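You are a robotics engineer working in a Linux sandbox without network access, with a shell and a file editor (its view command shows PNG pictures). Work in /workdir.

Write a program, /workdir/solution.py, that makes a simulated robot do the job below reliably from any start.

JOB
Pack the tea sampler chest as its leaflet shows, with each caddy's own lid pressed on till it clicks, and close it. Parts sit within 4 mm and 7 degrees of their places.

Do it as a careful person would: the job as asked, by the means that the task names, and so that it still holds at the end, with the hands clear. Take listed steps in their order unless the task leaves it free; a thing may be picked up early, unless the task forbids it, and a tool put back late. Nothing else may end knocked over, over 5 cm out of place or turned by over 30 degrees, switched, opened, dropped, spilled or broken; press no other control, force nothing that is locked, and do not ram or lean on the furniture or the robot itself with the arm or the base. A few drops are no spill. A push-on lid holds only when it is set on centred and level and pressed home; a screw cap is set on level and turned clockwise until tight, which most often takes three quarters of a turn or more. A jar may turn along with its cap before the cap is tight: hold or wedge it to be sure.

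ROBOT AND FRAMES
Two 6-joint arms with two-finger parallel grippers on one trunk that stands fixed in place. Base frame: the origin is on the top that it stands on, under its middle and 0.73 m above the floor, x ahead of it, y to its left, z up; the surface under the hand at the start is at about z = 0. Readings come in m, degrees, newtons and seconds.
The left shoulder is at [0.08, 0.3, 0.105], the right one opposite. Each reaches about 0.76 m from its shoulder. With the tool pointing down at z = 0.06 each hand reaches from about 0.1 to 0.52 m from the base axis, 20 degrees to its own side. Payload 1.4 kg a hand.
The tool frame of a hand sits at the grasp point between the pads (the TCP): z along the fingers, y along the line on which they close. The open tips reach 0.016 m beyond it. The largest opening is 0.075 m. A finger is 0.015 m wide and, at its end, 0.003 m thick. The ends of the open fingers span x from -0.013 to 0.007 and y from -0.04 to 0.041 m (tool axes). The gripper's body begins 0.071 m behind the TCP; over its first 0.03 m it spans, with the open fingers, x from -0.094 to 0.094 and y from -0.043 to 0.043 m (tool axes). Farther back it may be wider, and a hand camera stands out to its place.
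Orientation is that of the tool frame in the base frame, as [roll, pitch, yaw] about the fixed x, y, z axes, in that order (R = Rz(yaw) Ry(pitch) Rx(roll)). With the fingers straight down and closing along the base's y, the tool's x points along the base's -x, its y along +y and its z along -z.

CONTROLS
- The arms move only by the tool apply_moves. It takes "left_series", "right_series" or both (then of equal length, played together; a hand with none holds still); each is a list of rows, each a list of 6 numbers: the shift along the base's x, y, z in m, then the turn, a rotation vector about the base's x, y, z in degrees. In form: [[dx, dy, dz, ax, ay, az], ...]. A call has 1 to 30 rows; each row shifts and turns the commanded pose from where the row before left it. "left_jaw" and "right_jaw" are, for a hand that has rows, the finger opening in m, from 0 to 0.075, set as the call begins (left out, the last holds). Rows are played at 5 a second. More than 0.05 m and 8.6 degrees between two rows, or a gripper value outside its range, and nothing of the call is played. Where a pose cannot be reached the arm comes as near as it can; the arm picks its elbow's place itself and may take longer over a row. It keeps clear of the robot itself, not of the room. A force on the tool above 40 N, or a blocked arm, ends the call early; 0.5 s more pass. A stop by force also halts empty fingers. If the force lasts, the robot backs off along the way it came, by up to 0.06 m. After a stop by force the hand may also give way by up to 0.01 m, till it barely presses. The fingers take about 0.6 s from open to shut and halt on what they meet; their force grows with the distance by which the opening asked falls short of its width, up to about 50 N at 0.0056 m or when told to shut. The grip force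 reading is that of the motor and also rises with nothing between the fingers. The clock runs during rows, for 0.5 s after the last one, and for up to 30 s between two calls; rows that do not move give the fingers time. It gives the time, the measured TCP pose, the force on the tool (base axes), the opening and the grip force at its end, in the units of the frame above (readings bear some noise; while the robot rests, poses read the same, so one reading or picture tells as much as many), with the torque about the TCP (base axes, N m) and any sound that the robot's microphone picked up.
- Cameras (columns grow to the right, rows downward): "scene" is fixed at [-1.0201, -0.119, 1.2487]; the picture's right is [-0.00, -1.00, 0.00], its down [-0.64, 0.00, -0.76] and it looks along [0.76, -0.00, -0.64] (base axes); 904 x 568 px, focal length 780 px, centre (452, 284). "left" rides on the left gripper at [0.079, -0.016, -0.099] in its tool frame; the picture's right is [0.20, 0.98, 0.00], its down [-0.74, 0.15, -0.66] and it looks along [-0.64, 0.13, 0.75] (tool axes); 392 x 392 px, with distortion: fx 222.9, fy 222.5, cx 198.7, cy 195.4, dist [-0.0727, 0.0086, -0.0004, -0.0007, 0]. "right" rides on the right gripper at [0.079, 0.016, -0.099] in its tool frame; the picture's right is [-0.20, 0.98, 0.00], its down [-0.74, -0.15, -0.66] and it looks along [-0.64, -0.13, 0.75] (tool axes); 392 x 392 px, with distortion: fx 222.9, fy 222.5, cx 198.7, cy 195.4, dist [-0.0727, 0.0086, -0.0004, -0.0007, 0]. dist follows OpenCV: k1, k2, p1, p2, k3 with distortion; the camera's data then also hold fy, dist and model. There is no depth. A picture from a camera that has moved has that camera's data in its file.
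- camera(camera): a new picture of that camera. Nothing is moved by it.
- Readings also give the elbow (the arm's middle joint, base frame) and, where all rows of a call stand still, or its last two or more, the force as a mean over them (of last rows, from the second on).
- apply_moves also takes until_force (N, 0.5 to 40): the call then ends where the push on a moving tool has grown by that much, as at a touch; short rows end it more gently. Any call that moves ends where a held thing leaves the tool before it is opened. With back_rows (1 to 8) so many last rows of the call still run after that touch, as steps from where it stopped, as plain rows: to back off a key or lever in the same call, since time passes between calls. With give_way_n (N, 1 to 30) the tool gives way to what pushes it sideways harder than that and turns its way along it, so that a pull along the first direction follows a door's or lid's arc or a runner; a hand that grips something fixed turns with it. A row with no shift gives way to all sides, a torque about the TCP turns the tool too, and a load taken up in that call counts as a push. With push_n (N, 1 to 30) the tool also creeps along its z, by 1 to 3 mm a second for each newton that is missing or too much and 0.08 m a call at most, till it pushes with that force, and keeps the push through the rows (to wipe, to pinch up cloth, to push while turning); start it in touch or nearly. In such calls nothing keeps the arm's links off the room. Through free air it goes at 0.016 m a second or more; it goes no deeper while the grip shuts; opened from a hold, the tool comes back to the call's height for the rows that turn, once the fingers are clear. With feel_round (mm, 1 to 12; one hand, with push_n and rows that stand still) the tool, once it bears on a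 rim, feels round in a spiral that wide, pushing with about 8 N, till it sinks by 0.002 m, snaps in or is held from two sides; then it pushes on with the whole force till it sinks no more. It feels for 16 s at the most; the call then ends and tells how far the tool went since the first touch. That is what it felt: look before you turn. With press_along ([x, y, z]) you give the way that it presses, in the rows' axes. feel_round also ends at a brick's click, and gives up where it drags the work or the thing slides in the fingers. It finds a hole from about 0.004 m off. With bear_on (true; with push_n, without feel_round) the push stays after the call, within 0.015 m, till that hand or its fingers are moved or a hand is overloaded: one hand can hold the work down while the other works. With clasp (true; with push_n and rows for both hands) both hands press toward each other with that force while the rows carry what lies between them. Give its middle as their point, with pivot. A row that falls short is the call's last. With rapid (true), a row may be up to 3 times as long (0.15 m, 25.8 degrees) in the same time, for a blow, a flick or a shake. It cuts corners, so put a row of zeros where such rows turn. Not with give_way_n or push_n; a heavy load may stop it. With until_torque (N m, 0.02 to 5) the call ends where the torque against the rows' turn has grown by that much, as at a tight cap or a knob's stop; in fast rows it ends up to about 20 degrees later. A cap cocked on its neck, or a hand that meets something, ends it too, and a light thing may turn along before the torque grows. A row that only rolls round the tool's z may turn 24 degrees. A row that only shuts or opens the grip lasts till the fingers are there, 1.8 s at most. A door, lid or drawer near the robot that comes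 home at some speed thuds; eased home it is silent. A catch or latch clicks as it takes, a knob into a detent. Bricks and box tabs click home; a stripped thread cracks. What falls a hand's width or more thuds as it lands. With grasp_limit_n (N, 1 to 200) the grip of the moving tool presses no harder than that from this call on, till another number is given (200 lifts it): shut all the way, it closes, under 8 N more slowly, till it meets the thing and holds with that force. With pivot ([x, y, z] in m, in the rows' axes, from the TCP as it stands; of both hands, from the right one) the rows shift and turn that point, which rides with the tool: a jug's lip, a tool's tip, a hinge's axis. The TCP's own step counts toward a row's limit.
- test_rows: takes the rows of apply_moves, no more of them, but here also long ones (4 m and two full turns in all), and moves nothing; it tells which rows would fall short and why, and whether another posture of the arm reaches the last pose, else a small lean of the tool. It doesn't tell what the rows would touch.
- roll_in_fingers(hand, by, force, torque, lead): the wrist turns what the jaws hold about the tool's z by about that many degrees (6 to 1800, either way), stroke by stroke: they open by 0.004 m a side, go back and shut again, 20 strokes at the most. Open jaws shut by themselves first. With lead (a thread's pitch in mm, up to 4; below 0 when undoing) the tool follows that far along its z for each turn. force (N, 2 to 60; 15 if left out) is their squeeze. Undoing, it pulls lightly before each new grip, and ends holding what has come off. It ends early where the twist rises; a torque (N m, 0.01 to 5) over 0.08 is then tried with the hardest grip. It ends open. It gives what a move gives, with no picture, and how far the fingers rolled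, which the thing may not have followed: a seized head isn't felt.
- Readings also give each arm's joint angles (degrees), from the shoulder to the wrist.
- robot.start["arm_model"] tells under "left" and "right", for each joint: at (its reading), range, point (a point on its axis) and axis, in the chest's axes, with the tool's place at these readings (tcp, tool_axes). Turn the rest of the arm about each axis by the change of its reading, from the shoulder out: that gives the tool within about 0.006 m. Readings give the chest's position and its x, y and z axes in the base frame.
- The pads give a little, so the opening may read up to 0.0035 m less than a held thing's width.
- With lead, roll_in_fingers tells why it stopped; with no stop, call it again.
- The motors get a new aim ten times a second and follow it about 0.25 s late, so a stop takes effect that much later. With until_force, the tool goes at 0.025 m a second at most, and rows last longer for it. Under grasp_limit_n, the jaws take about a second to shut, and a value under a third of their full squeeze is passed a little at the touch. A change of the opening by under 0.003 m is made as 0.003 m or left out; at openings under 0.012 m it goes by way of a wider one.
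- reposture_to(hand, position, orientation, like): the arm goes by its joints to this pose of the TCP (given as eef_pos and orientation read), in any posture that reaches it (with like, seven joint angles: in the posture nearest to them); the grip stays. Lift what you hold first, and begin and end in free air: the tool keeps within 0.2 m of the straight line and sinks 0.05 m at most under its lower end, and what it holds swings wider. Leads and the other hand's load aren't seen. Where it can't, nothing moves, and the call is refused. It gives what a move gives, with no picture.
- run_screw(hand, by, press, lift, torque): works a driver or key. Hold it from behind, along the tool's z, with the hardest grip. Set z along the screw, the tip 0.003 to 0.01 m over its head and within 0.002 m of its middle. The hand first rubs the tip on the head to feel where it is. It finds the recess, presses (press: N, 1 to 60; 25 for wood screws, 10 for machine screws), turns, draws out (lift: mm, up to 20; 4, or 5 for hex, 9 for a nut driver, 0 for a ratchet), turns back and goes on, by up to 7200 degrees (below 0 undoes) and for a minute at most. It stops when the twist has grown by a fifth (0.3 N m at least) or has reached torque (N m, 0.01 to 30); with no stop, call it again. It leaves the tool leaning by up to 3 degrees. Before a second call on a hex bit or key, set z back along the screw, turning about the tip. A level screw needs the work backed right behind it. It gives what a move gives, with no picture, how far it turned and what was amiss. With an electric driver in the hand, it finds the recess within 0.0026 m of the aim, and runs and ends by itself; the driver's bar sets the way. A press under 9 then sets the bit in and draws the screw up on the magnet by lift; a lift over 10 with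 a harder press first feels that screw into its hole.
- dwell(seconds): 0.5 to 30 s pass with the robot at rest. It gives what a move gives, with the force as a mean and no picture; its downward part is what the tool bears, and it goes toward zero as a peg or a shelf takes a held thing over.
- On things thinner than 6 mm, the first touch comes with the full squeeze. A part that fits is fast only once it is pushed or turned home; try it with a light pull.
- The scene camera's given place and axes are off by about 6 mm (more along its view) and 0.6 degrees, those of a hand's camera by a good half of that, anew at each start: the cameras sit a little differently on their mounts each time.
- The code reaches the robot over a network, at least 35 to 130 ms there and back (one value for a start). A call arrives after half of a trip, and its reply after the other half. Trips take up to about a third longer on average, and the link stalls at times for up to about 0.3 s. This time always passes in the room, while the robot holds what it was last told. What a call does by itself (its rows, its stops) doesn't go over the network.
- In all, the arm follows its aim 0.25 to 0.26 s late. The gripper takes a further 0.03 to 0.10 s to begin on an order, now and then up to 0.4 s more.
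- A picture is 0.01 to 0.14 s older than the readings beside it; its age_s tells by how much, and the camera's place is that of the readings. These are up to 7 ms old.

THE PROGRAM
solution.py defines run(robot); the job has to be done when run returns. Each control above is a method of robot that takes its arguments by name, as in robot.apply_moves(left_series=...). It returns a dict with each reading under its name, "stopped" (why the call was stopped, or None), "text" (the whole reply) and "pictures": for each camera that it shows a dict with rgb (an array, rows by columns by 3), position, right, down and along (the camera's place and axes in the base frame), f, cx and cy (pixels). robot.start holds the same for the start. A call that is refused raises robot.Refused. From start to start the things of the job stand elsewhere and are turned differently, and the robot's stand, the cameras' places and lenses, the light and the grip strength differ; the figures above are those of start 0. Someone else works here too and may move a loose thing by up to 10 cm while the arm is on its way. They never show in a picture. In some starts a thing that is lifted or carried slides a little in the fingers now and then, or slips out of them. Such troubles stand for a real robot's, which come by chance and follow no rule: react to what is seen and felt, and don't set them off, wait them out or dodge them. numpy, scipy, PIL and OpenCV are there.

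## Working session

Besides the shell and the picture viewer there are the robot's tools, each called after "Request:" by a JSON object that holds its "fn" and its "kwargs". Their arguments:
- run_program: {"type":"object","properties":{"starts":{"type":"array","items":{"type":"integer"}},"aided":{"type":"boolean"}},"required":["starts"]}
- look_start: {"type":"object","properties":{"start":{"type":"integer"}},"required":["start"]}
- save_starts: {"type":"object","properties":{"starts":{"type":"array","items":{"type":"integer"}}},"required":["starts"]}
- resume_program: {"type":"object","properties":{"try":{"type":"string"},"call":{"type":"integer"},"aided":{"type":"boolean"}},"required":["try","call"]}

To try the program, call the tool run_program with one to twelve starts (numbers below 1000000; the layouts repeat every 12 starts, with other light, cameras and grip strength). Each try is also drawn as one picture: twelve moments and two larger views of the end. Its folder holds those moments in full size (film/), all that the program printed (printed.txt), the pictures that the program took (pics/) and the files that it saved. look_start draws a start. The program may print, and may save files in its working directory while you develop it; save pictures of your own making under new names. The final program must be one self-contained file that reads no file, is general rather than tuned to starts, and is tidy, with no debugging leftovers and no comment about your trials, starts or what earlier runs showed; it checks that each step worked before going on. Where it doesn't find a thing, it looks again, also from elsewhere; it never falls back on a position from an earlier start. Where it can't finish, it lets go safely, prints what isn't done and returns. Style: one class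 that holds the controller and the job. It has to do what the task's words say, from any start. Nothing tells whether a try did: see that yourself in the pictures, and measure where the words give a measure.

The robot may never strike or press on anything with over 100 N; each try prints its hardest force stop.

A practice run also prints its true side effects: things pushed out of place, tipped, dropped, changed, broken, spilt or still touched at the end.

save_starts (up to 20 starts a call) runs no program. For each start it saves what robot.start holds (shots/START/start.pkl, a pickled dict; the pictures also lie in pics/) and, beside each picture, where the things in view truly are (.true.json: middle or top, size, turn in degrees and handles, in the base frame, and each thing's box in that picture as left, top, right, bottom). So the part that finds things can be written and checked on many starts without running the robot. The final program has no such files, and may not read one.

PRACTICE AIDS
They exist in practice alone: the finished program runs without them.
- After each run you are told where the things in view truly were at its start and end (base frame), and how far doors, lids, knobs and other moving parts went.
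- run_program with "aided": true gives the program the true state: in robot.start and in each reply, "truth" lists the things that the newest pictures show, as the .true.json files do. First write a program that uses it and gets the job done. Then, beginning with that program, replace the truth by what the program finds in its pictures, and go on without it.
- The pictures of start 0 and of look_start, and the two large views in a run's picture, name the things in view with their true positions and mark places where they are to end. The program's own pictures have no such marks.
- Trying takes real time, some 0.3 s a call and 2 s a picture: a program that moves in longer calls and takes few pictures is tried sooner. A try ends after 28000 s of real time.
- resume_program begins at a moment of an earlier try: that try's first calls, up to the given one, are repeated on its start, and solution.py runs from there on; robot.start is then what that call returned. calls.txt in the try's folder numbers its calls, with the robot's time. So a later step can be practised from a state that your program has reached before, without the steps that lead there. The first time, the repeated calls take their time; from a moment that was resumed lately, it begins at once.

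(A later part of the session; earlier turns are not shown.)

View /workdir/v/scenes0.png

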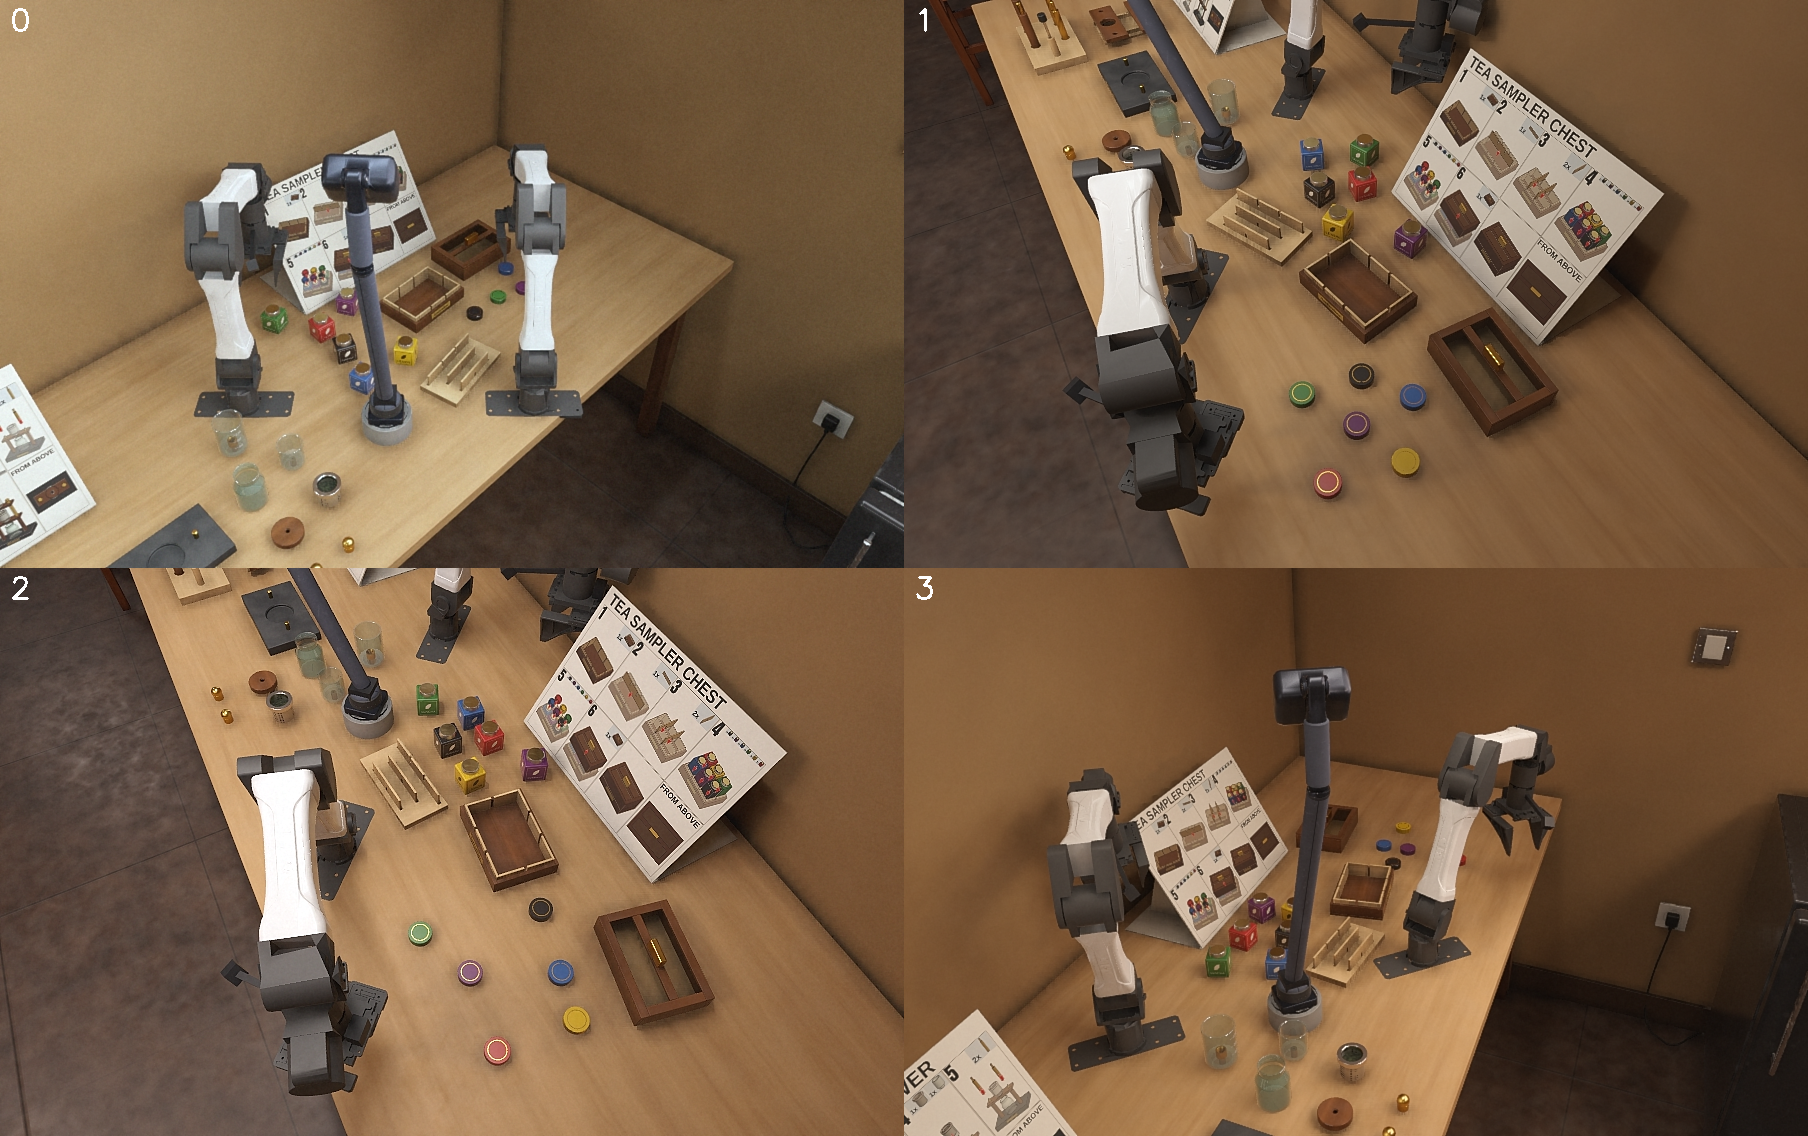

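View /workdir/v/scenes1.png

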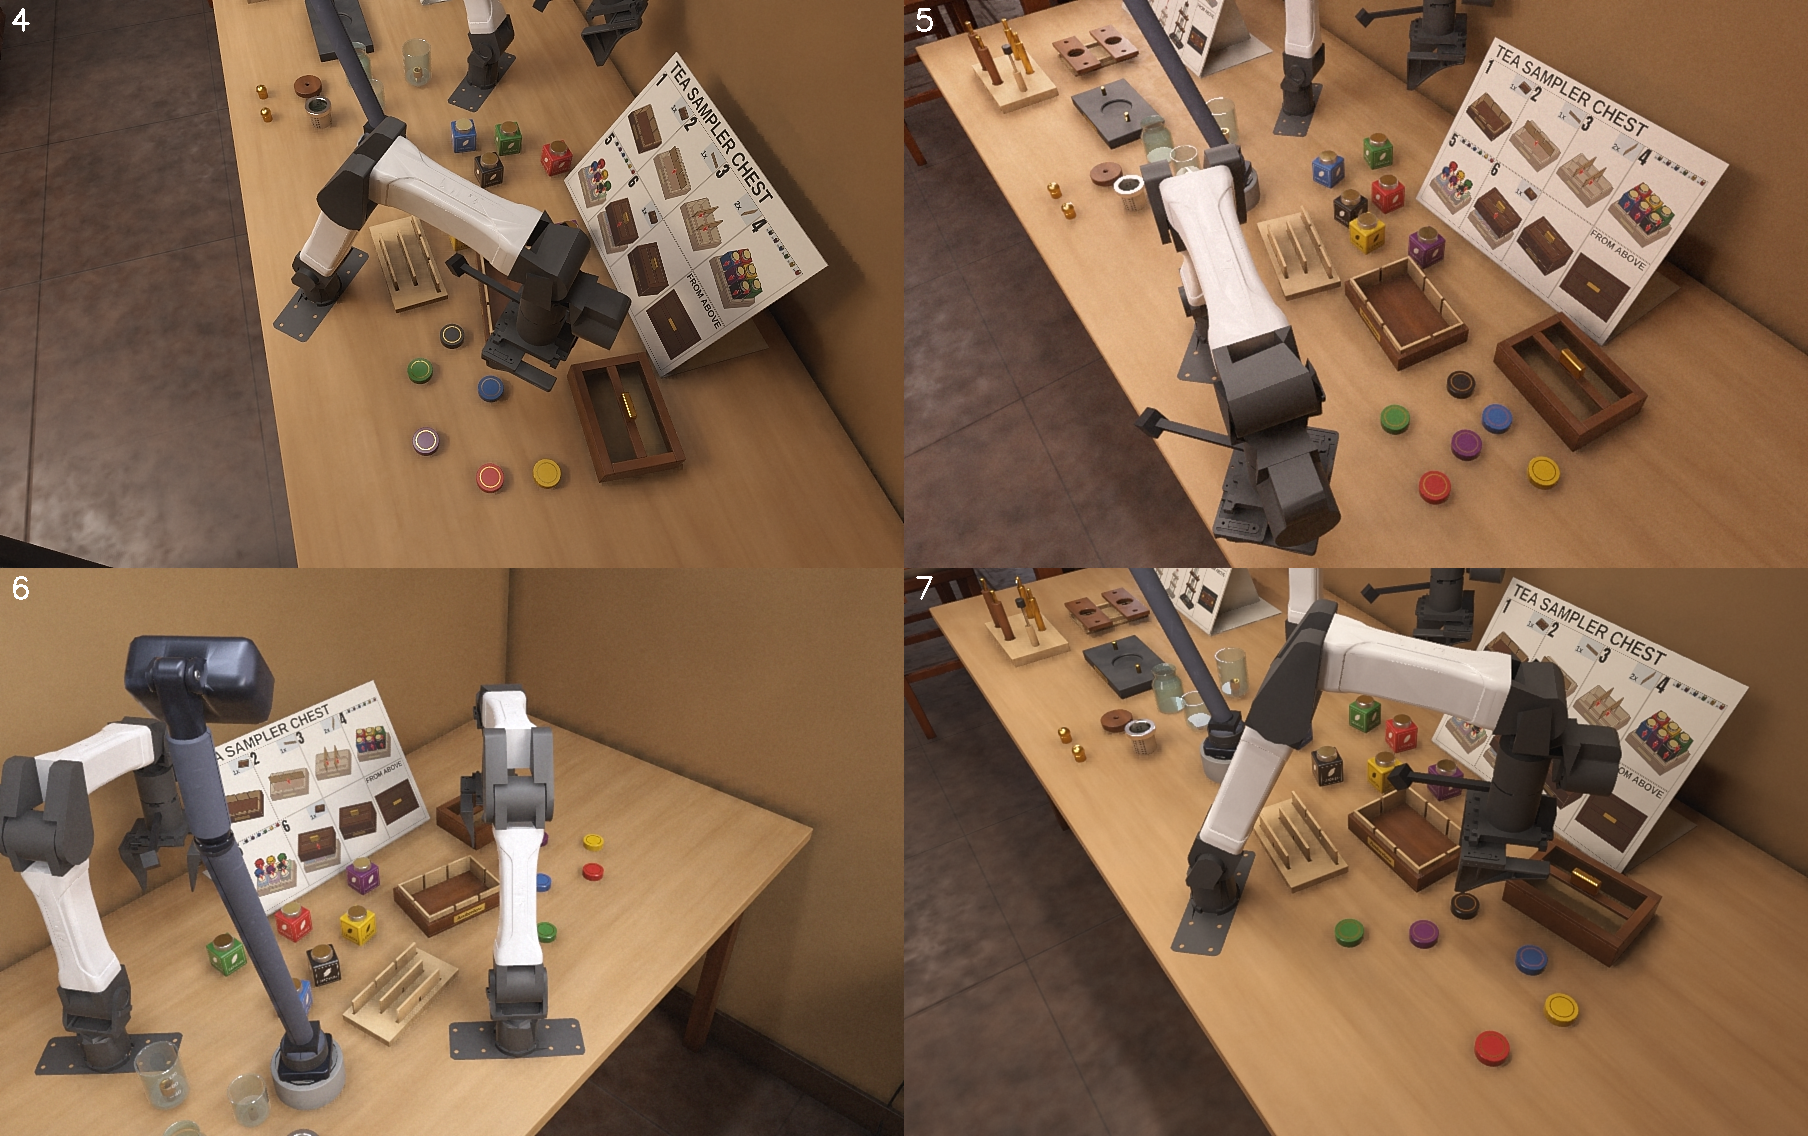

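View /workdir/v/scenes2.png

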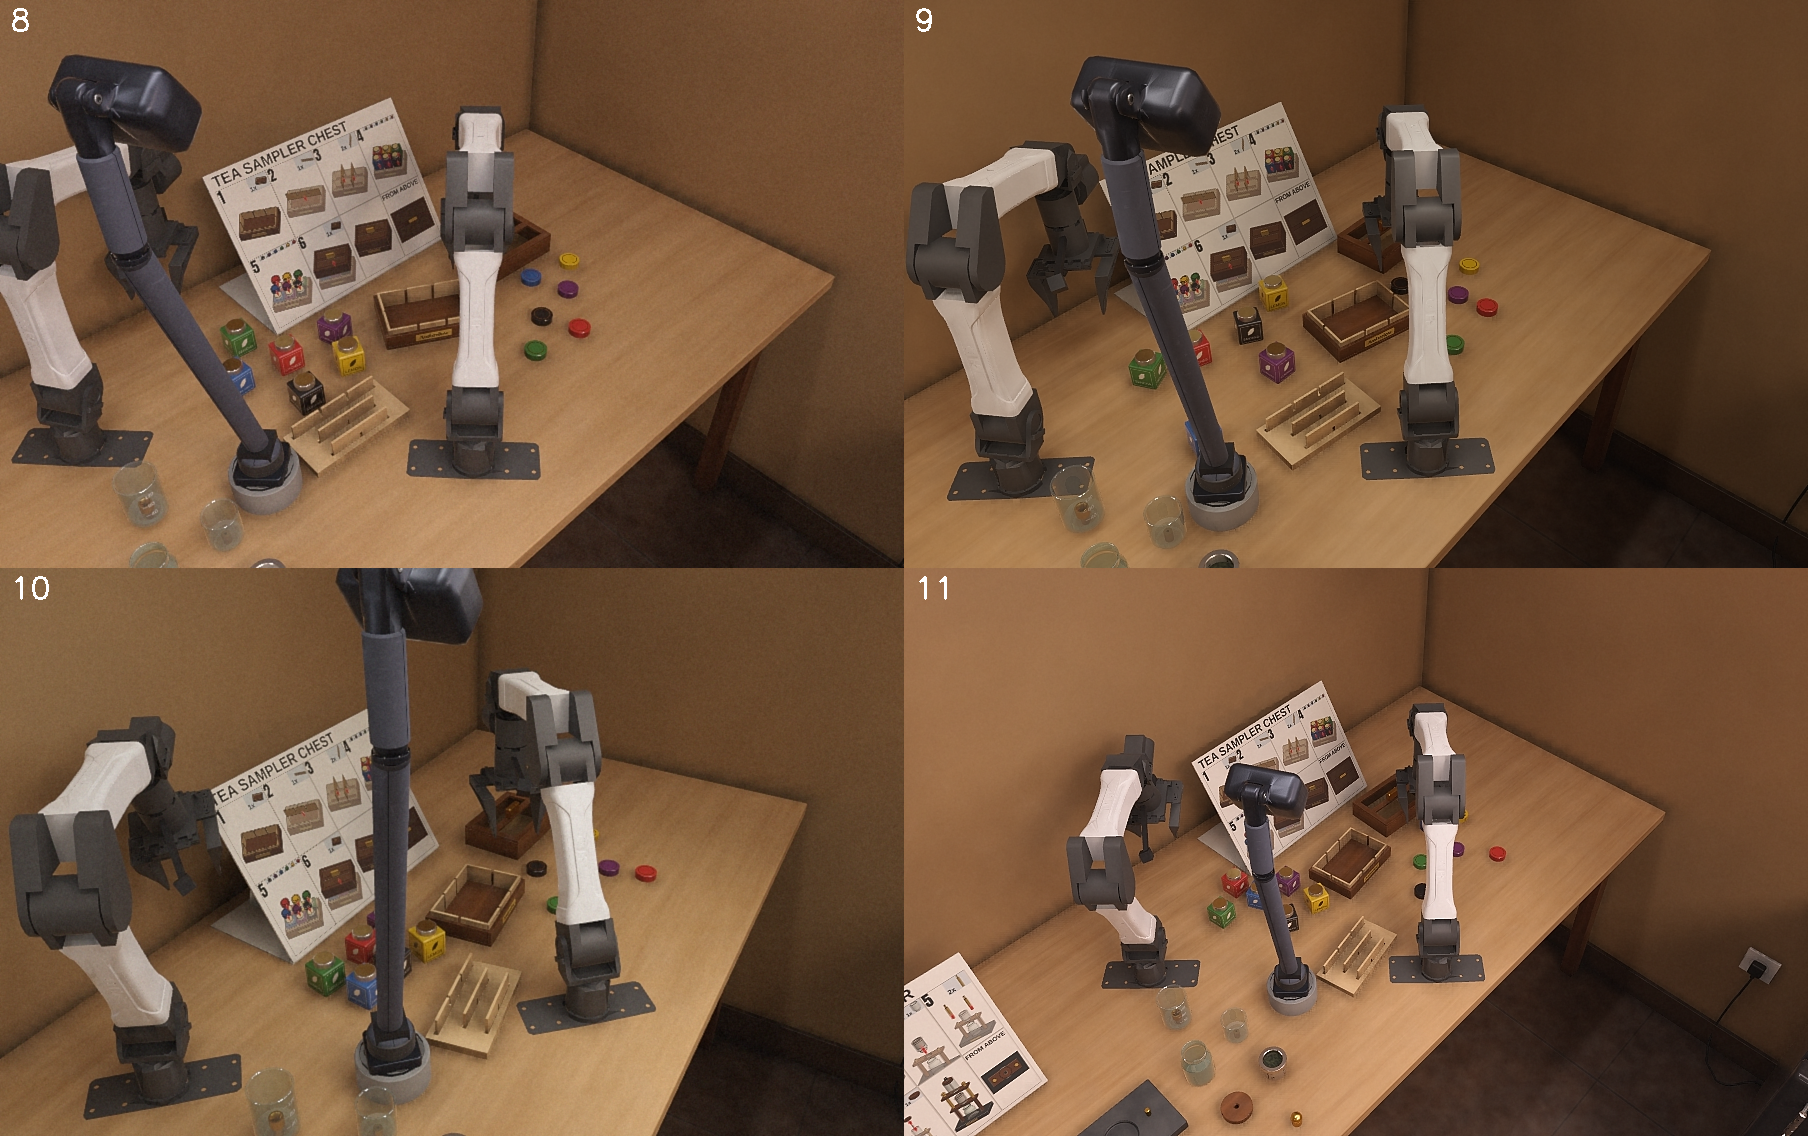

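```bash
cd /workdir; python3 -c "
import json,glob,numpy as np
T={}
for i in range(12):
    d={}
    for c in ['scene','left','right']:
        k=0
        for t in json.load(open(f'shots/{i}/pics/000_{c}.true.json'))['things']:
            n=t['name']
            if n=='short divider': k+=1; n+=str(k)
            d[n]=t
    T[i]=d
names=sorted({n for d in T.values() for n in d})
for n in names:
    print(n)
    print('  ',' | '.join(('%d %d %d'%(T[i][n]['centre'][0]*1000,T[i][n]['centre'][1]*1000,T[i][n]['yaw']) if n in T[i] else '-') for i in range(12)))
import pickle,cv2
out=[]
for i,q in [(1,[(567,48),(759,194),(637,343),(488,191)]),(5,[(591,37),(824,165),(708,343),(511,200)]),(2,[(611,18),(786,183),(654,314),(524,153)])]:
    s=pickle.load(open(f'shots/{i}/start.pkl','rb'))
    H=cv2.getPerspectiveTransform(np.float32(q),np.float32([(0,0),(900,0),(900,640),(0,640)]))
    out.append(cv2.warpPerspective(s['pictures']['scene']['rgb'][:,:,::-1],H,(900,640),flags=cv2.INTER_CUBIC))
cv2.imwrite('v/leaf.png',np.hstack(out[:2]))
"
```

```text
blue caddy lid
   495 -269 -34 | 472 -397 -53 | 491 -405 -17 | 489 -416 -46 | 397 -327 -38 | 479 -404 -53 | 413 -383 -55 | 500 -351 -68 | 495 -403 -37 | 553 -371 -39 | 362 -420 -32 | 490 -317 -30
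glazed chest lid
   554 -183 -46 | 577 -327 -47 | 621 -347 -57 | 610 -311 -38 | 592 -275 -51 | 573 -334 -52 | 623 -298 -50 | 567 -247 -36 | 575 -342 -46 | 625 -290 -42 | 574 -344 -46 | 556 -233 -46
green caddy lid
   387 -244 -30 | 308 -437 -20 | 257 -411 -22 | 253 -416 -64 | 286 -353 -33 | 344 -425 -62 | 280 -373 -59 | 259 -341 -22 | 293 -403 -51 | 303 -379 -52 | 305 -345 -73 | 365 -292 -20
long divider
   165 -124 -34 | 135 -98 -20 | 145 -108 -41 | 153 -137 -51 | 185 -161 -43 | 177 -116 -62 | 171 -104 -37 | 176 -158 -54 | 135 -78 -44 | 166 -120 -52 | 115 -113 -33 | 110 -107 -33
purple caddy lid
   420 -307 -62 | 402 -464 -52 | 355 -450 -28 | 448 -463 -69 | 351 -447 -36 | 440 -450 -52 | 549 -396 -19 | 359 -329 -59 | 462 -471 -61 | 441 -411 -25 | 393 -479 -31 | 404 -379 -71
red caddy lid
   345 -343 -75 | 386 -559 -17 | 429 -553 -20 | 353 -554 -38 | 459 -449 -18 | 404 -515 -78 | 439 -485 -9 | 450 -486 -14 | 353 -484 -37 | 400 -459 -44 | 358 -537 -62 | 386 -476 -10
sampler chest
   371 -62 -41 | 338 -225 -34 | 345 -195 -52 | 312 -278 -34 | 360 -160 -57 | 337 -238 -54 | 376 -215 -59 | 326 -148 -45 | 372 -207 -72 | 370 -219 -58 | 334 -206 -37 | 360 -123 -35
short divider1
   129 -179 -34 | 113 -160 -20 | 102 -158 -41 | 102 -179 -51 | 140 -209 -43 | 119 -148 -62 | 131 -156 -37 | 123 -197 -54 | 89 -125 -44 | 114 -161 -52 | 79 -168 -33 | 74 -162 -33
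short divider2
   147 -152 -34 | 124 -129 -20 | 124 -133 -41 | 127 -158 -51 | 162 -185 -43 | 148 -132 -62 | 151 -130 -37 | 150 -178 -54 | 112 -102 -44 | 140 -140 -52 | 97 -140 -33 | 92 -134 -33
small black caddy
   198 104 -68 | 207 -18 -30 | 175 -20 -50 | 209 -62 -47 | 197 58 -42 | 222 -28 -36 | 204 -3 -70 | 170 -6 -62 | 164 -29 -48 | 357 -19 -75 | 205 -35 -45 | 184 20 -73
small blue caddy
   111 56 -30 | 163 75 -67 | 196 62 -54 | 132 -12 -26 | 114 112 -52 | 164 76 -27 | 133 36 -12 | 96 89 -28 | 192 94 -40 | 106 35 -63 | 162 12 -48 | 254 84 -19
small green caddy
   294 274 -24 | 262 113 -23 | 102 70 -69 | 187 94 -25 | 194 147 -50 | 248 142 -60 | 236 158 -44 | 211 160 -33 | 287 113 -46 | 257 142 -18 | 206 69 -54 | 206 165 -37
small purple caddy
   352 111 -18 | 403 -96 -25 | 349 -26 -67 | 329 -41 -64 | 389 -19 -48 | 359 -104 -47 | 428 -55 -46 | 369 -16 -57 | 321 -50 -28 | 260 -73 -44 | 305 -40 -51 | 296 23 -39
small red caddy
   266 162 -49 | 283 19 -53 | 249 12 -47 | 251 24 -50 | 297 146 -41 | 281 21 -49 | 309 57 -38 | 284 106 -58 | 249 21 -52 | 300 69 -63 | 258 2 -45 | 294 142 -40
small yellow caddy
   190 -31 -11 | 266 -93 -12 | 242 -88 -44 | 283 -102 -56 | 223 -93 -45 | 259 -84 -42 | 295 -54 -37 | 268 -8 -48 | 250 -85 -65 | 446 -63 -69 | 244 -98 -66 | 242 -45 -62
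yellow caddy lid
   483 -359 -24 | 483 -501 -23 | 531 -471 -46 | 550 -501 -69 | 528 -404 -57 | 538 -476 -51 | 530 -503 -33 | 533 -422 -61 | 549 -480 -44 | 530 -448 -57 | 515 -488 -6 | 524 -401 -42
```

View /workdir/v/leaf.png

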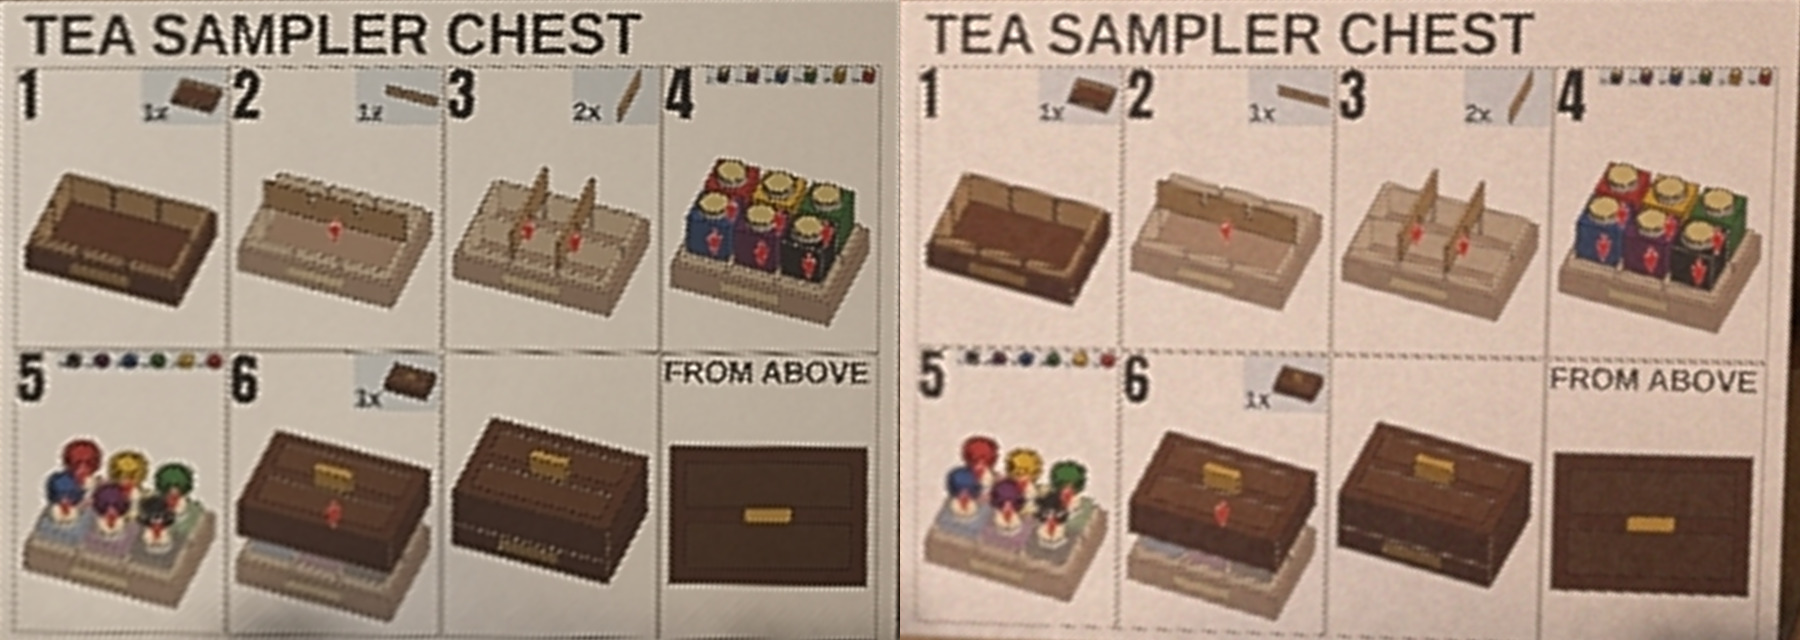

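```bash
cd /workdir; cat > solution.py <<'EOF'
import numpy as np, pickle, time, os
from scipy.spatial.transform import Rotation as Rot
def pose(r,h):
    return np.array(r[h+'_eef_pos']), Rot.from_euler('xyz', r[h+'_orientation'], degrees=True)
def down(yaw,tilt=0):
    return Rot.from_euler('z',yaw,degrees=True)*Rot.from_euler('y',-tilt,degrees=True)*Rot.from_euler('y',180,degrees=True)
def run(robot):
    log=[]
    r=robot.start
    print(os.getcwd())
    cp,cr=pose(r,'right')
    def go(p,R,n=None):
        nonlocal cp,cr,r
        d=np.array(p)-cp; w=(R*cr.inv()).as_rotvec(degrees=True)
        n=n or int(max(np.linalg.norm(d)/0.03,np.linalg.norm(w)/7))+1
        t=time.time()
        r=robot.apply_moves(right_series=[list(d/n)+list(w/n)]*n+[[0]*6]*2)
        cp,cr=np.array(p,float),R
        q,Q=pose(r,'right')
        print('cmd',np.round(p,4),'err',np.round((q-cp)*1000,1),np.round((Q*cr.inv()).as_rotvec(degrees=True),2),r['right_ft_force'],r['stopped'],list(r['pictures']),r['t'],round(time.time()-t,2))
    def pic():
        t=time.time()
        c=robot.camera(camera='right')
        print('pic',list(c), round(time.time()-t,2))
        log.append((dict(r),c))
    go([0.19,-0.6,0.16],down(0))
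    print(r['text'])
    go([0.3,-0.45,0.16],down(0))
    go([0.338,-0.225,0.13],down(-34)); pic()
    print(log[-1][1]['text'])
    go([0.338,-0.225,0.07],down(-34)); pic()
    go([0.338,-0.225,0.13],down(56)); pic()
    go([0.338,-0.225,0.07],down(56)); pic()
    go([0.36,-0.19,0.07],down(56,-15)); pic()
    go([0.30,-0.18,0.13],down(56)); 
    go([0.28,-0.08,0.11],down(56)); pic()
    go([0.16,-0.07,0.10],down(70)); pic()
    go([0.15,-0.12,0.10],down(-20)); pic()
    go([0.3,-0.2,0.15],down(0));
    go([0.42,-0.3,0.12],down(0,10));
    go([0.55,-0.32,0.13],down(0,30)); pic()
    go([0.42,-0.45,0.10],down(-20,10)); pic()
    go([0.40,-0.465,0.04],down(-20,0)); pic()
    for i in range(6):
        go(cp+[0.001,0,0],cr)
    for i in range(10):
        go(cp+[-0.001,0,0],cr)
    for i in range(8):
        go(cp+[0,0.001,0],cr)
    for i in range(8):
        go(cp+[0,0,0.001],cr)
    pickle.dump(log,open('log.pkl','wb'))
EOF
```

```text
(no output)
```

Request:
{"fn": "run_program", "kwargs": {"starts": [1], "aided": true}}

```text
start 1: the program ran to its end; ended at 75 s after 59 calls; force stops 0; side effects: none; picture: runs/003_start1/film.png
truly, at the start (base frame, m): sampler chest middle [0.338, -0.225, 0.02], turned -34.0 degrees; long divider middle [0.135, -0.098, 0.022], turned -20.0 degrees; short divider middle [0.113, -0.16, 0.022], turned -20.0 degrees; short divider middle [0.124, -0.129, 0.022], turned -20.0 degrees; small red caddy middle [0.283, 0.019, 0.028], turned -53.0 degrees; small yellow caddy middle [0.266, -0.093, 0.028], turned -12.0 degrees; small green caddy middle [0.262, 0.113, 0.028], turned -23.0 degrees; small blue caddy middle [0.163, 0.075, 0.028], turned -67.0 degrees; small purple caddy middle [0.403,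 -0.096, 0.028], turned -25.0 degrees; small black caddy middle [0.207, -0.018, 0.028], turned -30.0 degrees; glazed chest lid middle [0.577, -0.327, 0.033], turned -47.0 degrees; red caddy lid middle [0.386, -0.559, 0.007], turned -17.0 degrees; yellow caddy lid middle [0.483, -0.501, 0.007], turned -23.0 degrees; green caddy lid middle [0.308, -0.437, 0.007], turned -20.0 degrees; blue caddy lid middle [0.472, -0.397, 0.007], turned -53.0 degrees; purple caddy lid middle [0.402, -0.464, 0.007], turned -52.0 degrees
truly, at the end (base frame, m): sampler chest middle [0.338, -0.225, 0.02], turned -34.0 degrees; small red caddy middle [0.283, 0.019, 0.028], turned -53.0 degrees; small yellow caddy middle [0.266, -0.093, 0.028], turned -12.0 degrees; small green caddy middle [0.262, 0.113, 0.028], turned -23.0 degrees; small blue caddy middle [0.163, 0.075, 0.028], turned -67.0 degrees; small purple caddy middle [0.403, -0.096, 0.028], turned -25.0 degrees; small black caddy middle [0.207, -0.018, 0.028], turned -30.0 degrees; glazed chest lid middle [0.577, -0.327, 0.033], turned -47.0 degrees; red caddy lid middle [0.386, -0.559, 0.007], turned -17.0 degrees; yellow caddy lid middle [0.483, -0.501, 0.007], turned -23.0 degrees; green caddy lid middle [0.308, -0.437, 0.007], turned -20.0 degrees; blue caddy lid middle [0.472, -0.397, 0.007], turned -53.0 degrees; purple caddy lid middle [0.402, -0.464, 0.007], turned -52.0 degrees; black caddy lid middle [0.387, -0.382, 0.007], turned -71.0 degrees; tall water glass middle [-0.057, 0.156, 0.044], turned -45.0 degrees; leaflet middle [0.558, -0.039, 0.133], turned -43.0 degrees
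 -0.63  0.  ] [-0.4, -0.8, 0.4] None [] 45.4 1.05
cmd [ 0.403 -0.465  0.04 ] err [1.  0.3 0.4] [ 0.09 -0.35  0.  ] [0.3, -0.2, 1.6] None [] 46.7 0.94
cmd [ 0.402 -0.465  0.04 ] err [ 0.1  0.7 -1.2] [ 0.28 -0.1  -0.1 ] [1.0, -0.5, 0.2] None [] 47.9 0.96
cmd [ 0.401 -0.465  0.04 ] err [-0.5  1.8 -2.8] [ 0.42  0.27 -0.1 ] [1.4, -0.6, 0.1] None [] 49.1 0.83
cmd [ 0.4   -0.465  0.04 ] err [-0.5  1.8 -3.3] [ 0.49  0.46 -0.1 ] [2.3, -0.4, -0.1] None [] 50.3 1.65
cmd [ 0.399 -0.465  0.04 ] err [-0.7  1.8 -4. ] [ 0.52  0.55 -0.1 ] [3.0, -0.8, 0.1] None [] 51.5 1.18
cmd [ 0.398 -0.465  0.04 ] err [ 0.5  2.1 -4.7] [ 0.52  0.55 -0.1 ] [1.9, -0.8, -0.7] None [] 52.7 1.12
cmd [ 0.397 -0.465  0.04 ] err [ 0.1  2.2 -4.2] [ 0.56  0.65 -0.1 ] [1.8, -0.5, -0.3] None [] 53.9 1.24
cmd [ 0.396 -0.465  0.04 ] err [-0.1  2.5 -4. ] [ 0.56  0.65 -0.1 ] [1.7, -0.7, -0.4] None [] 55.1 1.19
cmd [ 0.396 -0.464  0.04 ] err [-1.2  2.2 -5. ] [ 0.56  0.65 -0.1 ] [1.0, -0.4, 0.0] None [] 56.4 1.88
cmd [ 0.396 -0.463  0.04 ] err [-1.2  1.2 -4.9] [ 0.56  0.65 -0.1 ] [1.1, 0.5, 0.4] None [] 57.6 1.35
cmd [ 0.396 -0.462  0.04 ] err [-0.8  1.  -4.9] [ 0.56  0.65 -0.  ] [1.3, -0.7, -0.4] None [] 58.8 1.08
cmd [ 0.396 -0.461  0.04 ] err [-1.4  0.6 -4.7] [0.52 0.56 0.1 ] [2.7, -1.2, 0.2] None [] 60.0 1.31
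cmd [ 0.396 -0.46   0.04 ] err [-1.3  0.1 -4.6] [0.55 0.65 0.1 ] [2.6, -1.1, -0.4] None [] 61.2 0.94
cmd [ 0.396 -0.459  0.04 ] err [-1.1 -0.6 -4.7] [0.52 0.56 0.1 ] [1.2, -0.7, -0.3] None [] 62.5 1.62
cmd [ 0.396 -0.458  0.04 ] err [-1.  -0.6 -5. ] [0.52 0.56 0.1 ] [2.1, -2.1, -0.3] None [] 63.8 1.12
cmd [ 0.396 -0.457  0.04 ] err [-1.2 -0.9 -4.9] [0.52 0.56 0.1 ] [1.3, -1.5, 0.0] None [] 65.0 1.1
cmd [ 0.396 -0.457  0.041] err [-1.2 -0.2 -5.5] [0.52 0.56 0.1 ] [2.2, -0.9, 0.1] None [] 66.2 1.15
cmd [ 0.396 -0.457  0.042] err [-1.6 -0.2 -6.3] [ 0.56  0.65 -0.  ] [0.9, 0.0, -0.1] None [] 67.4 1.15
cmd [ 0.396 -0.457  0.043] err [-1.5 -0.2 -7.3] [0.55 0.65 0.1 ] [-0.3, -0.7, -1.4] None [] 68.6 1.82
cmd [ 0.396 -0.457  0.044] err [-2.   0.2 -7.3] [0.59 0.74 0.1 ] [0.4, -0.1, -1.2] None [] 69.8 0.98
cmd [ 0.396 -0.457  0.045] err [-2.3  0.2 -7.5] [ 0.59  0.74 -0.  ] [0.1, 0.6, -1.0] None [] 71.1 0.99
cmd [ 0.396 -0.457  0.046] err [-2.3  0.3 -7.5] [0.59 0.74 0.1 ] [-0.7, -0.4, -0.2] None [] 72.3 1.0
cmd [ 0.396 -0.457  0.047] err [-2.2  0.4 -7.6] [0.62 0.84 0.1 ] [1.0, 0.4, -1.6] None [] 73.5 1.06
cmd [ 0.396 -0.457  0.048] err [-2.2  0.3 -7.4] [ 0.59  0.74 -0.  ] [-0.6, 0.7, -0.3] None [] 74.7 1.66
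```

```bash
cd /workdir; ls runs/003_start1 runs/003_start1/pics; head -c 6500 runs/003_start1/printed.txt; head -5 runs/003_start1/calls.txt
```

```text
runs/003_start1:
calls.txt
film
film.png
log.pkl
pics
printed.txt
solution.py

runs/003_start1/pics:
000_left.json
000_left.png
000_right.json
000_right.png
000_scene.json
000_scene.png
005_right.json
005_right.png
007_right.json
007_right.png
010_right.json
010_right.png
012_right.json
012_right.png
014_right.json
014_right.png
018_right.json
018_right.png
020_right.json
020_right.png
023_right.json
023_right.png
028_right.json
028_right.png
030_right.json
030_right.png
032_right.json
032_right.png
/workdir/runs/003_start1
cmd [ 0.19 -0.6   0.16] err [-2.4 -1.  -4.4] [ 0.5  0.5 -0.1] [-0.2, -0.3, -0.7] None [] 1.4 1.38
t: 1.4
left_eef_pos: [0.2991, 0.2428, 0.1175]
left_orientation: [-179.6, -0.3, -179.9]
left_ft_force: [0.1, -0.3, -0.4]
left_mean force: [-0.06, 0.1, 0.08]
left_torque: [0.01, 0.01, 0.01]
left_finger_gap: 0.0749
left_finger_force: 0.0
left_joint angles: [11.2, 3.9, 0.0, 102.4, 74.0, 89.6, 11.2]
left_elbow: [0.0969, 0.2932, 0.3679]
right_eef_pos: [0.1876, -0.601, 0.1556]
right_orientation: [179.5, -0.5, 179.9]
right_ft_force: [-0.2, -0.3, -0.7]
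right_mean force: [-0.57, 0.42, -1.3]
right_torque: [-0.03, 0.0, 0.03]
right_finger_gap: 0.0749
right_finger_force: 0.1
right_joint angles: [-60.2, 17.7, 0.0, 77.2, 85.8, 90.2, -60.2]
right_elbow: [0.11, -0.3872, 0.3569]
right joints allow a turn about the tool's z of: [190.0, -50.0]
chest position: [-0.0, 0.0002, 0.105]
chest axes: [[1.0, 0.0, 0.0], [0.0, 1.0, 0.0], [0.0, 0.0, 1.0]]
cmd [ 0.3  -0.45  0.16] err [-1.2  2.  -2.5] [0.4 0.3 0.1] [-1.0, 1.0, -0.6] None [] 3.8 2.65
cmd [ 0.338 -0.225  0.13 ] err [-3.7 -2.3  0.6] [ 0.22  0.33 -0.  ] [-1.1, -0.5, -0.4] None [] 6.4 2.4
pic ['stopped', 'text', 'taken', 'truth', 'pictures'] 1.47
taken
cmd [ 0.338 -0.225  0.07 ] err [ 1.  -0.1  3.8] [ 0.36 -0.72  0.1 ] [0.2, -0.5, 0.9] None [] 8.2 1.69
pic ['stopped', 'text', 'taken', 'truth', 'pictures'] 0.94
cmd [ 0.338 -0.225  0.13 ] err [ 0.5 -0.9 -5.4] [-0.21  0.75 -0.8 ] [0.7, 0.2, -0.3] None [] 11.9 3.5
pic ['stopped', 'text', 'taken', 'truth', 'pictures'] 1.44
cmd [ 0.338 -0.225  0.07 ] err [ 0.7 -0.5  4. ] [ 0.3  -0.45 -0.5 ] [-0.3, -0.3, 0.9] None [] 13.6 1.38
pic ['stopped', 'text', 'taken', 'truth', 'pictures'] 0.87
cmd [ 0.36 -0.19  0.07] err [-0.4 -1.3  0. ] [ 0.72 -0.37 -0.13] [-2.4, -0.1, 0.1] None [] 15.4 1.31
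pic ['stopped', 'text', 'taken', 'truth', 'pictures'] 0.88
cmd [ 0.3  -0.18  0.13] err [ 2.5 -2.5 -2.8] [-0.36  0.36  0.1 ] [1.6, 0.1, 0.3] None [] 17.1 1.33
cmd [ 0.28 -0.08  0.11] err [-0.7 -4.6  0.8] [-0.19  0.25  0.2 ] [-1.5, -1.6, -1.4] None [] 18.9 2.06
pic ['stopped', 'text', 'taken', 'truth', 'pictures'] 0.8
cmd [ 0.16 -0.07  0.1 ] err [ 0.  -0.8 -1.2] [-0.62  0.33  0.2 ] [0.6, -0.1, 0.7] None [] 21.1 1.67
pic ['stopped', 'text', 'taken', 'truth', 'pictures'] 0.98
cmd [ 0.15 -0.12  0.1 ] err [ 0.8  1.9 -0.4] [ 0.31 -0.32  0.6 ] [1.1, 1.2, 1.3] None [] 24.8 2.97
pic ['stopped', 'text', 'taken', 'truth', 'pictures'] 1.3
cmd [ 0.3  -0.2   0.15] err [-1.8 -0.1 -0.7] [ 0.  -0.3 -0. ] [-0.4, -1.2, -0.6] None [] 27.1 2.19
cmd [ 0.42 -0.3   0.12] err [-2.5 -0.1  0.5] [-0.1   0.2  -0.32] [-1.1, -0.7, -0.9] None [] 29.3 2.0
cmd [ 0.55 -0.32  0.13] err [-1.9  1.2  2.5] [-0.17 -0.1  -0.  ] [-2.2, 0.8, -0.6] None [] 31.3 1.94
pic ['stopped', 'text', 'taken', 'truth', 'pictures'] 1.39
cmd [ 0.42 -0.45  0.1 ] err [ 1.6  0.8 -3.5] [ 0.34 -0.23 -0.23] [2.1, -0.3, 0.2] None [] 33.9 1.99
pic ['stopped', 'text', 'taken', 'truth', 'pictures'] 0.91
cmd [ 0.4   -0.465  0.04 ] err [0.6 1.7 2.8] [-0.12 -0.91 -0.1 ] [-0.2, 0.6, 0.0] None [] 35.6 1.16
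pic ['stopped', 'text', 'taken', 'truth', 'pictures'] 0.89
cmd [ 0.401 -0.465  0.04 ] err [-0.5  1.9  1.2] [-0.02 -0.63  0.  ] [-2.2, 1.1, 0.1] None [] 36.9 0.94
cmd [ 0.402 -0.465  0.04 ] err [-0.7  1.7  0. ] [ 0.02 -0.54  0.  ] [-1.8, 1.3, -0.9] None [] 38.1 1.56
cmd [ 0.403 -0.465  0.04 ] err [-0.6  1.4  0.5] [-0.02 -0.63  0.  ] [0.2, 0.0, 0.9] None [] 39.4 0.95
cmd [ 0.404 -0.465  0.04 ] err [-1.7  1.3  0.4] [ 0.02 -0.54  0.  ] [-2.2, 1.0, -0.5] None [] 40.6 1.13
cmd [ 0.405 -0.465  0.04 ] err [-1.4  1.2  1.3] [-0.02 -0.63  0.  ] [-2.1, 0.4, -0.2] None [] 41.8 1.09
cmd [ 0.406 -0.465  0.04 ] err [-0.6  0.6  1.5] [-0.02 -0.63  0.  ] [-1.4, 1.2, -0.5] None [] 43.0 0.84
cmd [ 0.405 -0.465  0.04 ] err [0.5 0.4 1.6] [-0.02 -0.63  0.  ] [0.1, -0.7, 0.1] None [] 44.2 1.59
cmd [ 0.404 -0.465  0.04 ] err [1.4 0.4 1.6] [-0.02 -0.63  0.  ] [-0.4, -0.8, 0.4] None [] 45.4 1.05
cmd [ 0.403 -0.465  0.04 ] err [1.  0.3 0.4] [ 0.09 -0.35  0.  ] [0.3, -0.2, 1.6] None [] 46.7 0.94
cmd [ 0.402 -0.465  0.04 ] err [ 0.1  0.7 -1.2] [ 0.28 -0.1  -0.1 ] [1.0, -0.5, 0.2] None [] 47.9 0.96
cmd [ 0.401 -0.465  0.04 ] err [-0.5  1.8 -2.8] [ 0.42  0.27 -0.1 ] [1.4, -0.6, 0.1] None [] 49.1 0.83
cmd [ 0.4   -0.465  0.04 ] err [-0.5  1.8 -3.3] [ 0.49  0.46 -0.1 ] [2.3, -0.4, -0.1] None [] 50.3 1.65
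cmd [ 0.399 -0.465  0.04 ] err [-0.7  1.8 -4. ] [ 0.52  0.55 -0.1 ] [3.0, -0.8, 0.1] None [] 51.5 1.18
cmd [ 0.398 -0.465  0.04 ] err [ 0.5  2.1 -4.7] [ 0.52  0.55 -0.1 ] [1.9, -0.8, -0.7] None [] 52.7 1.12
cmd [ 0.397 -0.465  0.04 ] err [ 0.1  2.2 -4.2] [ 0.56  0.65 -0.1 ] [1.8, -0.5, -0.3] None [] 53.9 1.24
cmd [ 0.396 -0.465  0.04 ] err [-0.1  2.5 -4. ] [ 0.56  0.65 -0.1 ] [1.7, -0.7, -0.4] None [] 55.1 1.19
cmd [ 0.396 -0.464  0.04 ] err [-1.2  2.2 -5. ] [ 0.56  0.65 -0.1 ] [1.0, -0.4, 0.0] None [] 56.4 1.88
cmd [ 0.396 -0.463  0.04 ] err [-1.2  1.2 -4.9] [ 0.56  0.65 -0.1 ] [1.1, 0.5, 0.4] None [] 57.6 1.35
cmd [ 0.396 -0.462  0.04 ] err [-0.8  1.  -4.9] [ 0.56  0.65 -0.  ] [1.3, -0.7, -0.4] None [] 58.8 1.08
cmd [ 0.396 -0.461  0.04 ] err [-1.4  0.6 -4.7] [0.52 0.56 0.1 ] [2.7, -1.2, 0.2] None [] 60.0 1.31
cmd [ 0.396 -0.46   0.04 ] err [-1.3  0.1 -4.6] [0.55 0.65 0.1 ] [2.6, -1.1, -0.4] None [] 61.2 0.94
cmd [ 0.396 -0.459  0.04 ] err [-1.1 -0.6 -4.7] [0.52 0.56 0.1 ] [1.2, -0.7, -0.3] None [] 62.5 1.62
cmd [ 0.396 -0.458  0.04 ] err [-1.  -0.6 -5. ] [0.52 0.56 0.1 ] [2.1, -2.1, -0.3] None [] 63.8 1.12
cmd [ 0.396 -0.457  0.04 ] err [-1.2 -0.9 -4.9] [0.52 0.56 0.1 ] [1.3, -1.5, 0.0] None [] 65.0 1.1
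cmd [ 0.396 -0.457  0.041] err [-1.2 -0.2 -5.5] [0.52 0.56 0.1 ] [2.2, -0.9, 0.1] None [] 66.2 1.15
cmd [ 0.396 -0.457  0.042] err [-1.6 -0.2 -6.3] [ 0.56  0.65 -0.  ] [0.9, 0.0, -0.1] None [] 67.4 1.15
cmd [ 0.396 -0.457  0.043] err [-1.5 -0.2 -7.3] [0.55 0.65 0.1 ] [-0.3, -0.7, -1.4] None [] 68.6 1.82
cmd [ 0.396 -0.457  0.044] err [-2.   0.2 -7.3] [0.59 0.74 0.1 ] [0.4, -0.1, -1.2] None [] 69.8 0.98
cmd [ 0.396 -0.457  0.045] err [-2.3  0.2 -7.5] [ 0.59  0.74 -0.  ] [0.1, 0.6, -1.0] None [] 71.1 0.99
cmd [ 0.396 -0.457  0.046] err [-2.3  0.3 -7.5] [0.59 0.74 0.1 ] [-0.7, -0.4, -0.2] None [] 72.3 1.0
cmd [ 0.396 -0.457  0.047] err [-2.2  0.4 -7.6] [0.62 0.84 0.1 ] [1.0, 0.4, -1.6] None [] 73.5 1.06
cmd [ 0.396 -0.457  0.048] err [-2.2  0.3 -7.4] [ 0.59  0.74 -0.  ] [-0.6, 0.7, -0.3] None [] 74.7 1.66
1 1.4 s apply_moves
2 3.8 s apply_moves
3 6.4 s apply_moves
4 6.5 s camera
5 8.2 s apply_moves
```

```bash
cd /workdir; cat > mont.py <<'EOF'
import sys,cv2,numpy as np,glob
def mont(ims,cols,scale,out,labels=None):
    L=[]
    for i,im in enumerate(ims):
        if isinstance(im,str):
            lab=im.split('/')[-1]; im=cv2.imread(im)
        else: lab=labels[i] if labels else str(i)
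        im=cv2.resize(im,None,fx=scale,fy=scale,interpolation=cv2.INTER_CUBIC if scale>1 else cv2.INTER_AREA)
        cv2.putText(im,lab,(4,im.shape[0]-6),0,0.5,(255,255,255),1)
        L.append(im)
    h=max(i.shape[0] for i in L); w=max(i.shape[1] for i in L)
    L=[cv2.copyMakeBorder(i,0,h-i.shape[0],0,w-i.shape[1],0) for i in L]
    while len(L)%cols: L.append(np.zeros_like(L[0]))
    cv2.imwrite(out,np.vstack([np.hstack(L[i:i+cols]) for i in range(0,len(L),cols)]))
if __name__=='__main__':
    mont(sys.argv[4:],int(sys.argv[2]),float(sys.argv[3]),sys.argv[1])
EOF
P=runs/003_start1/pics; python3 mont.py v/a.png 2 2.2 $P/007_right.png $P/010_right.png $P/012_right.png $P/014_right.png;  python3 mont.py v/b.png 3 1.7 $P/018_right.png $P/020_right.png $P/023_right.png $P/028_right.png $P/030_right.png $P/032_right.png
```

```text
(no output)
```

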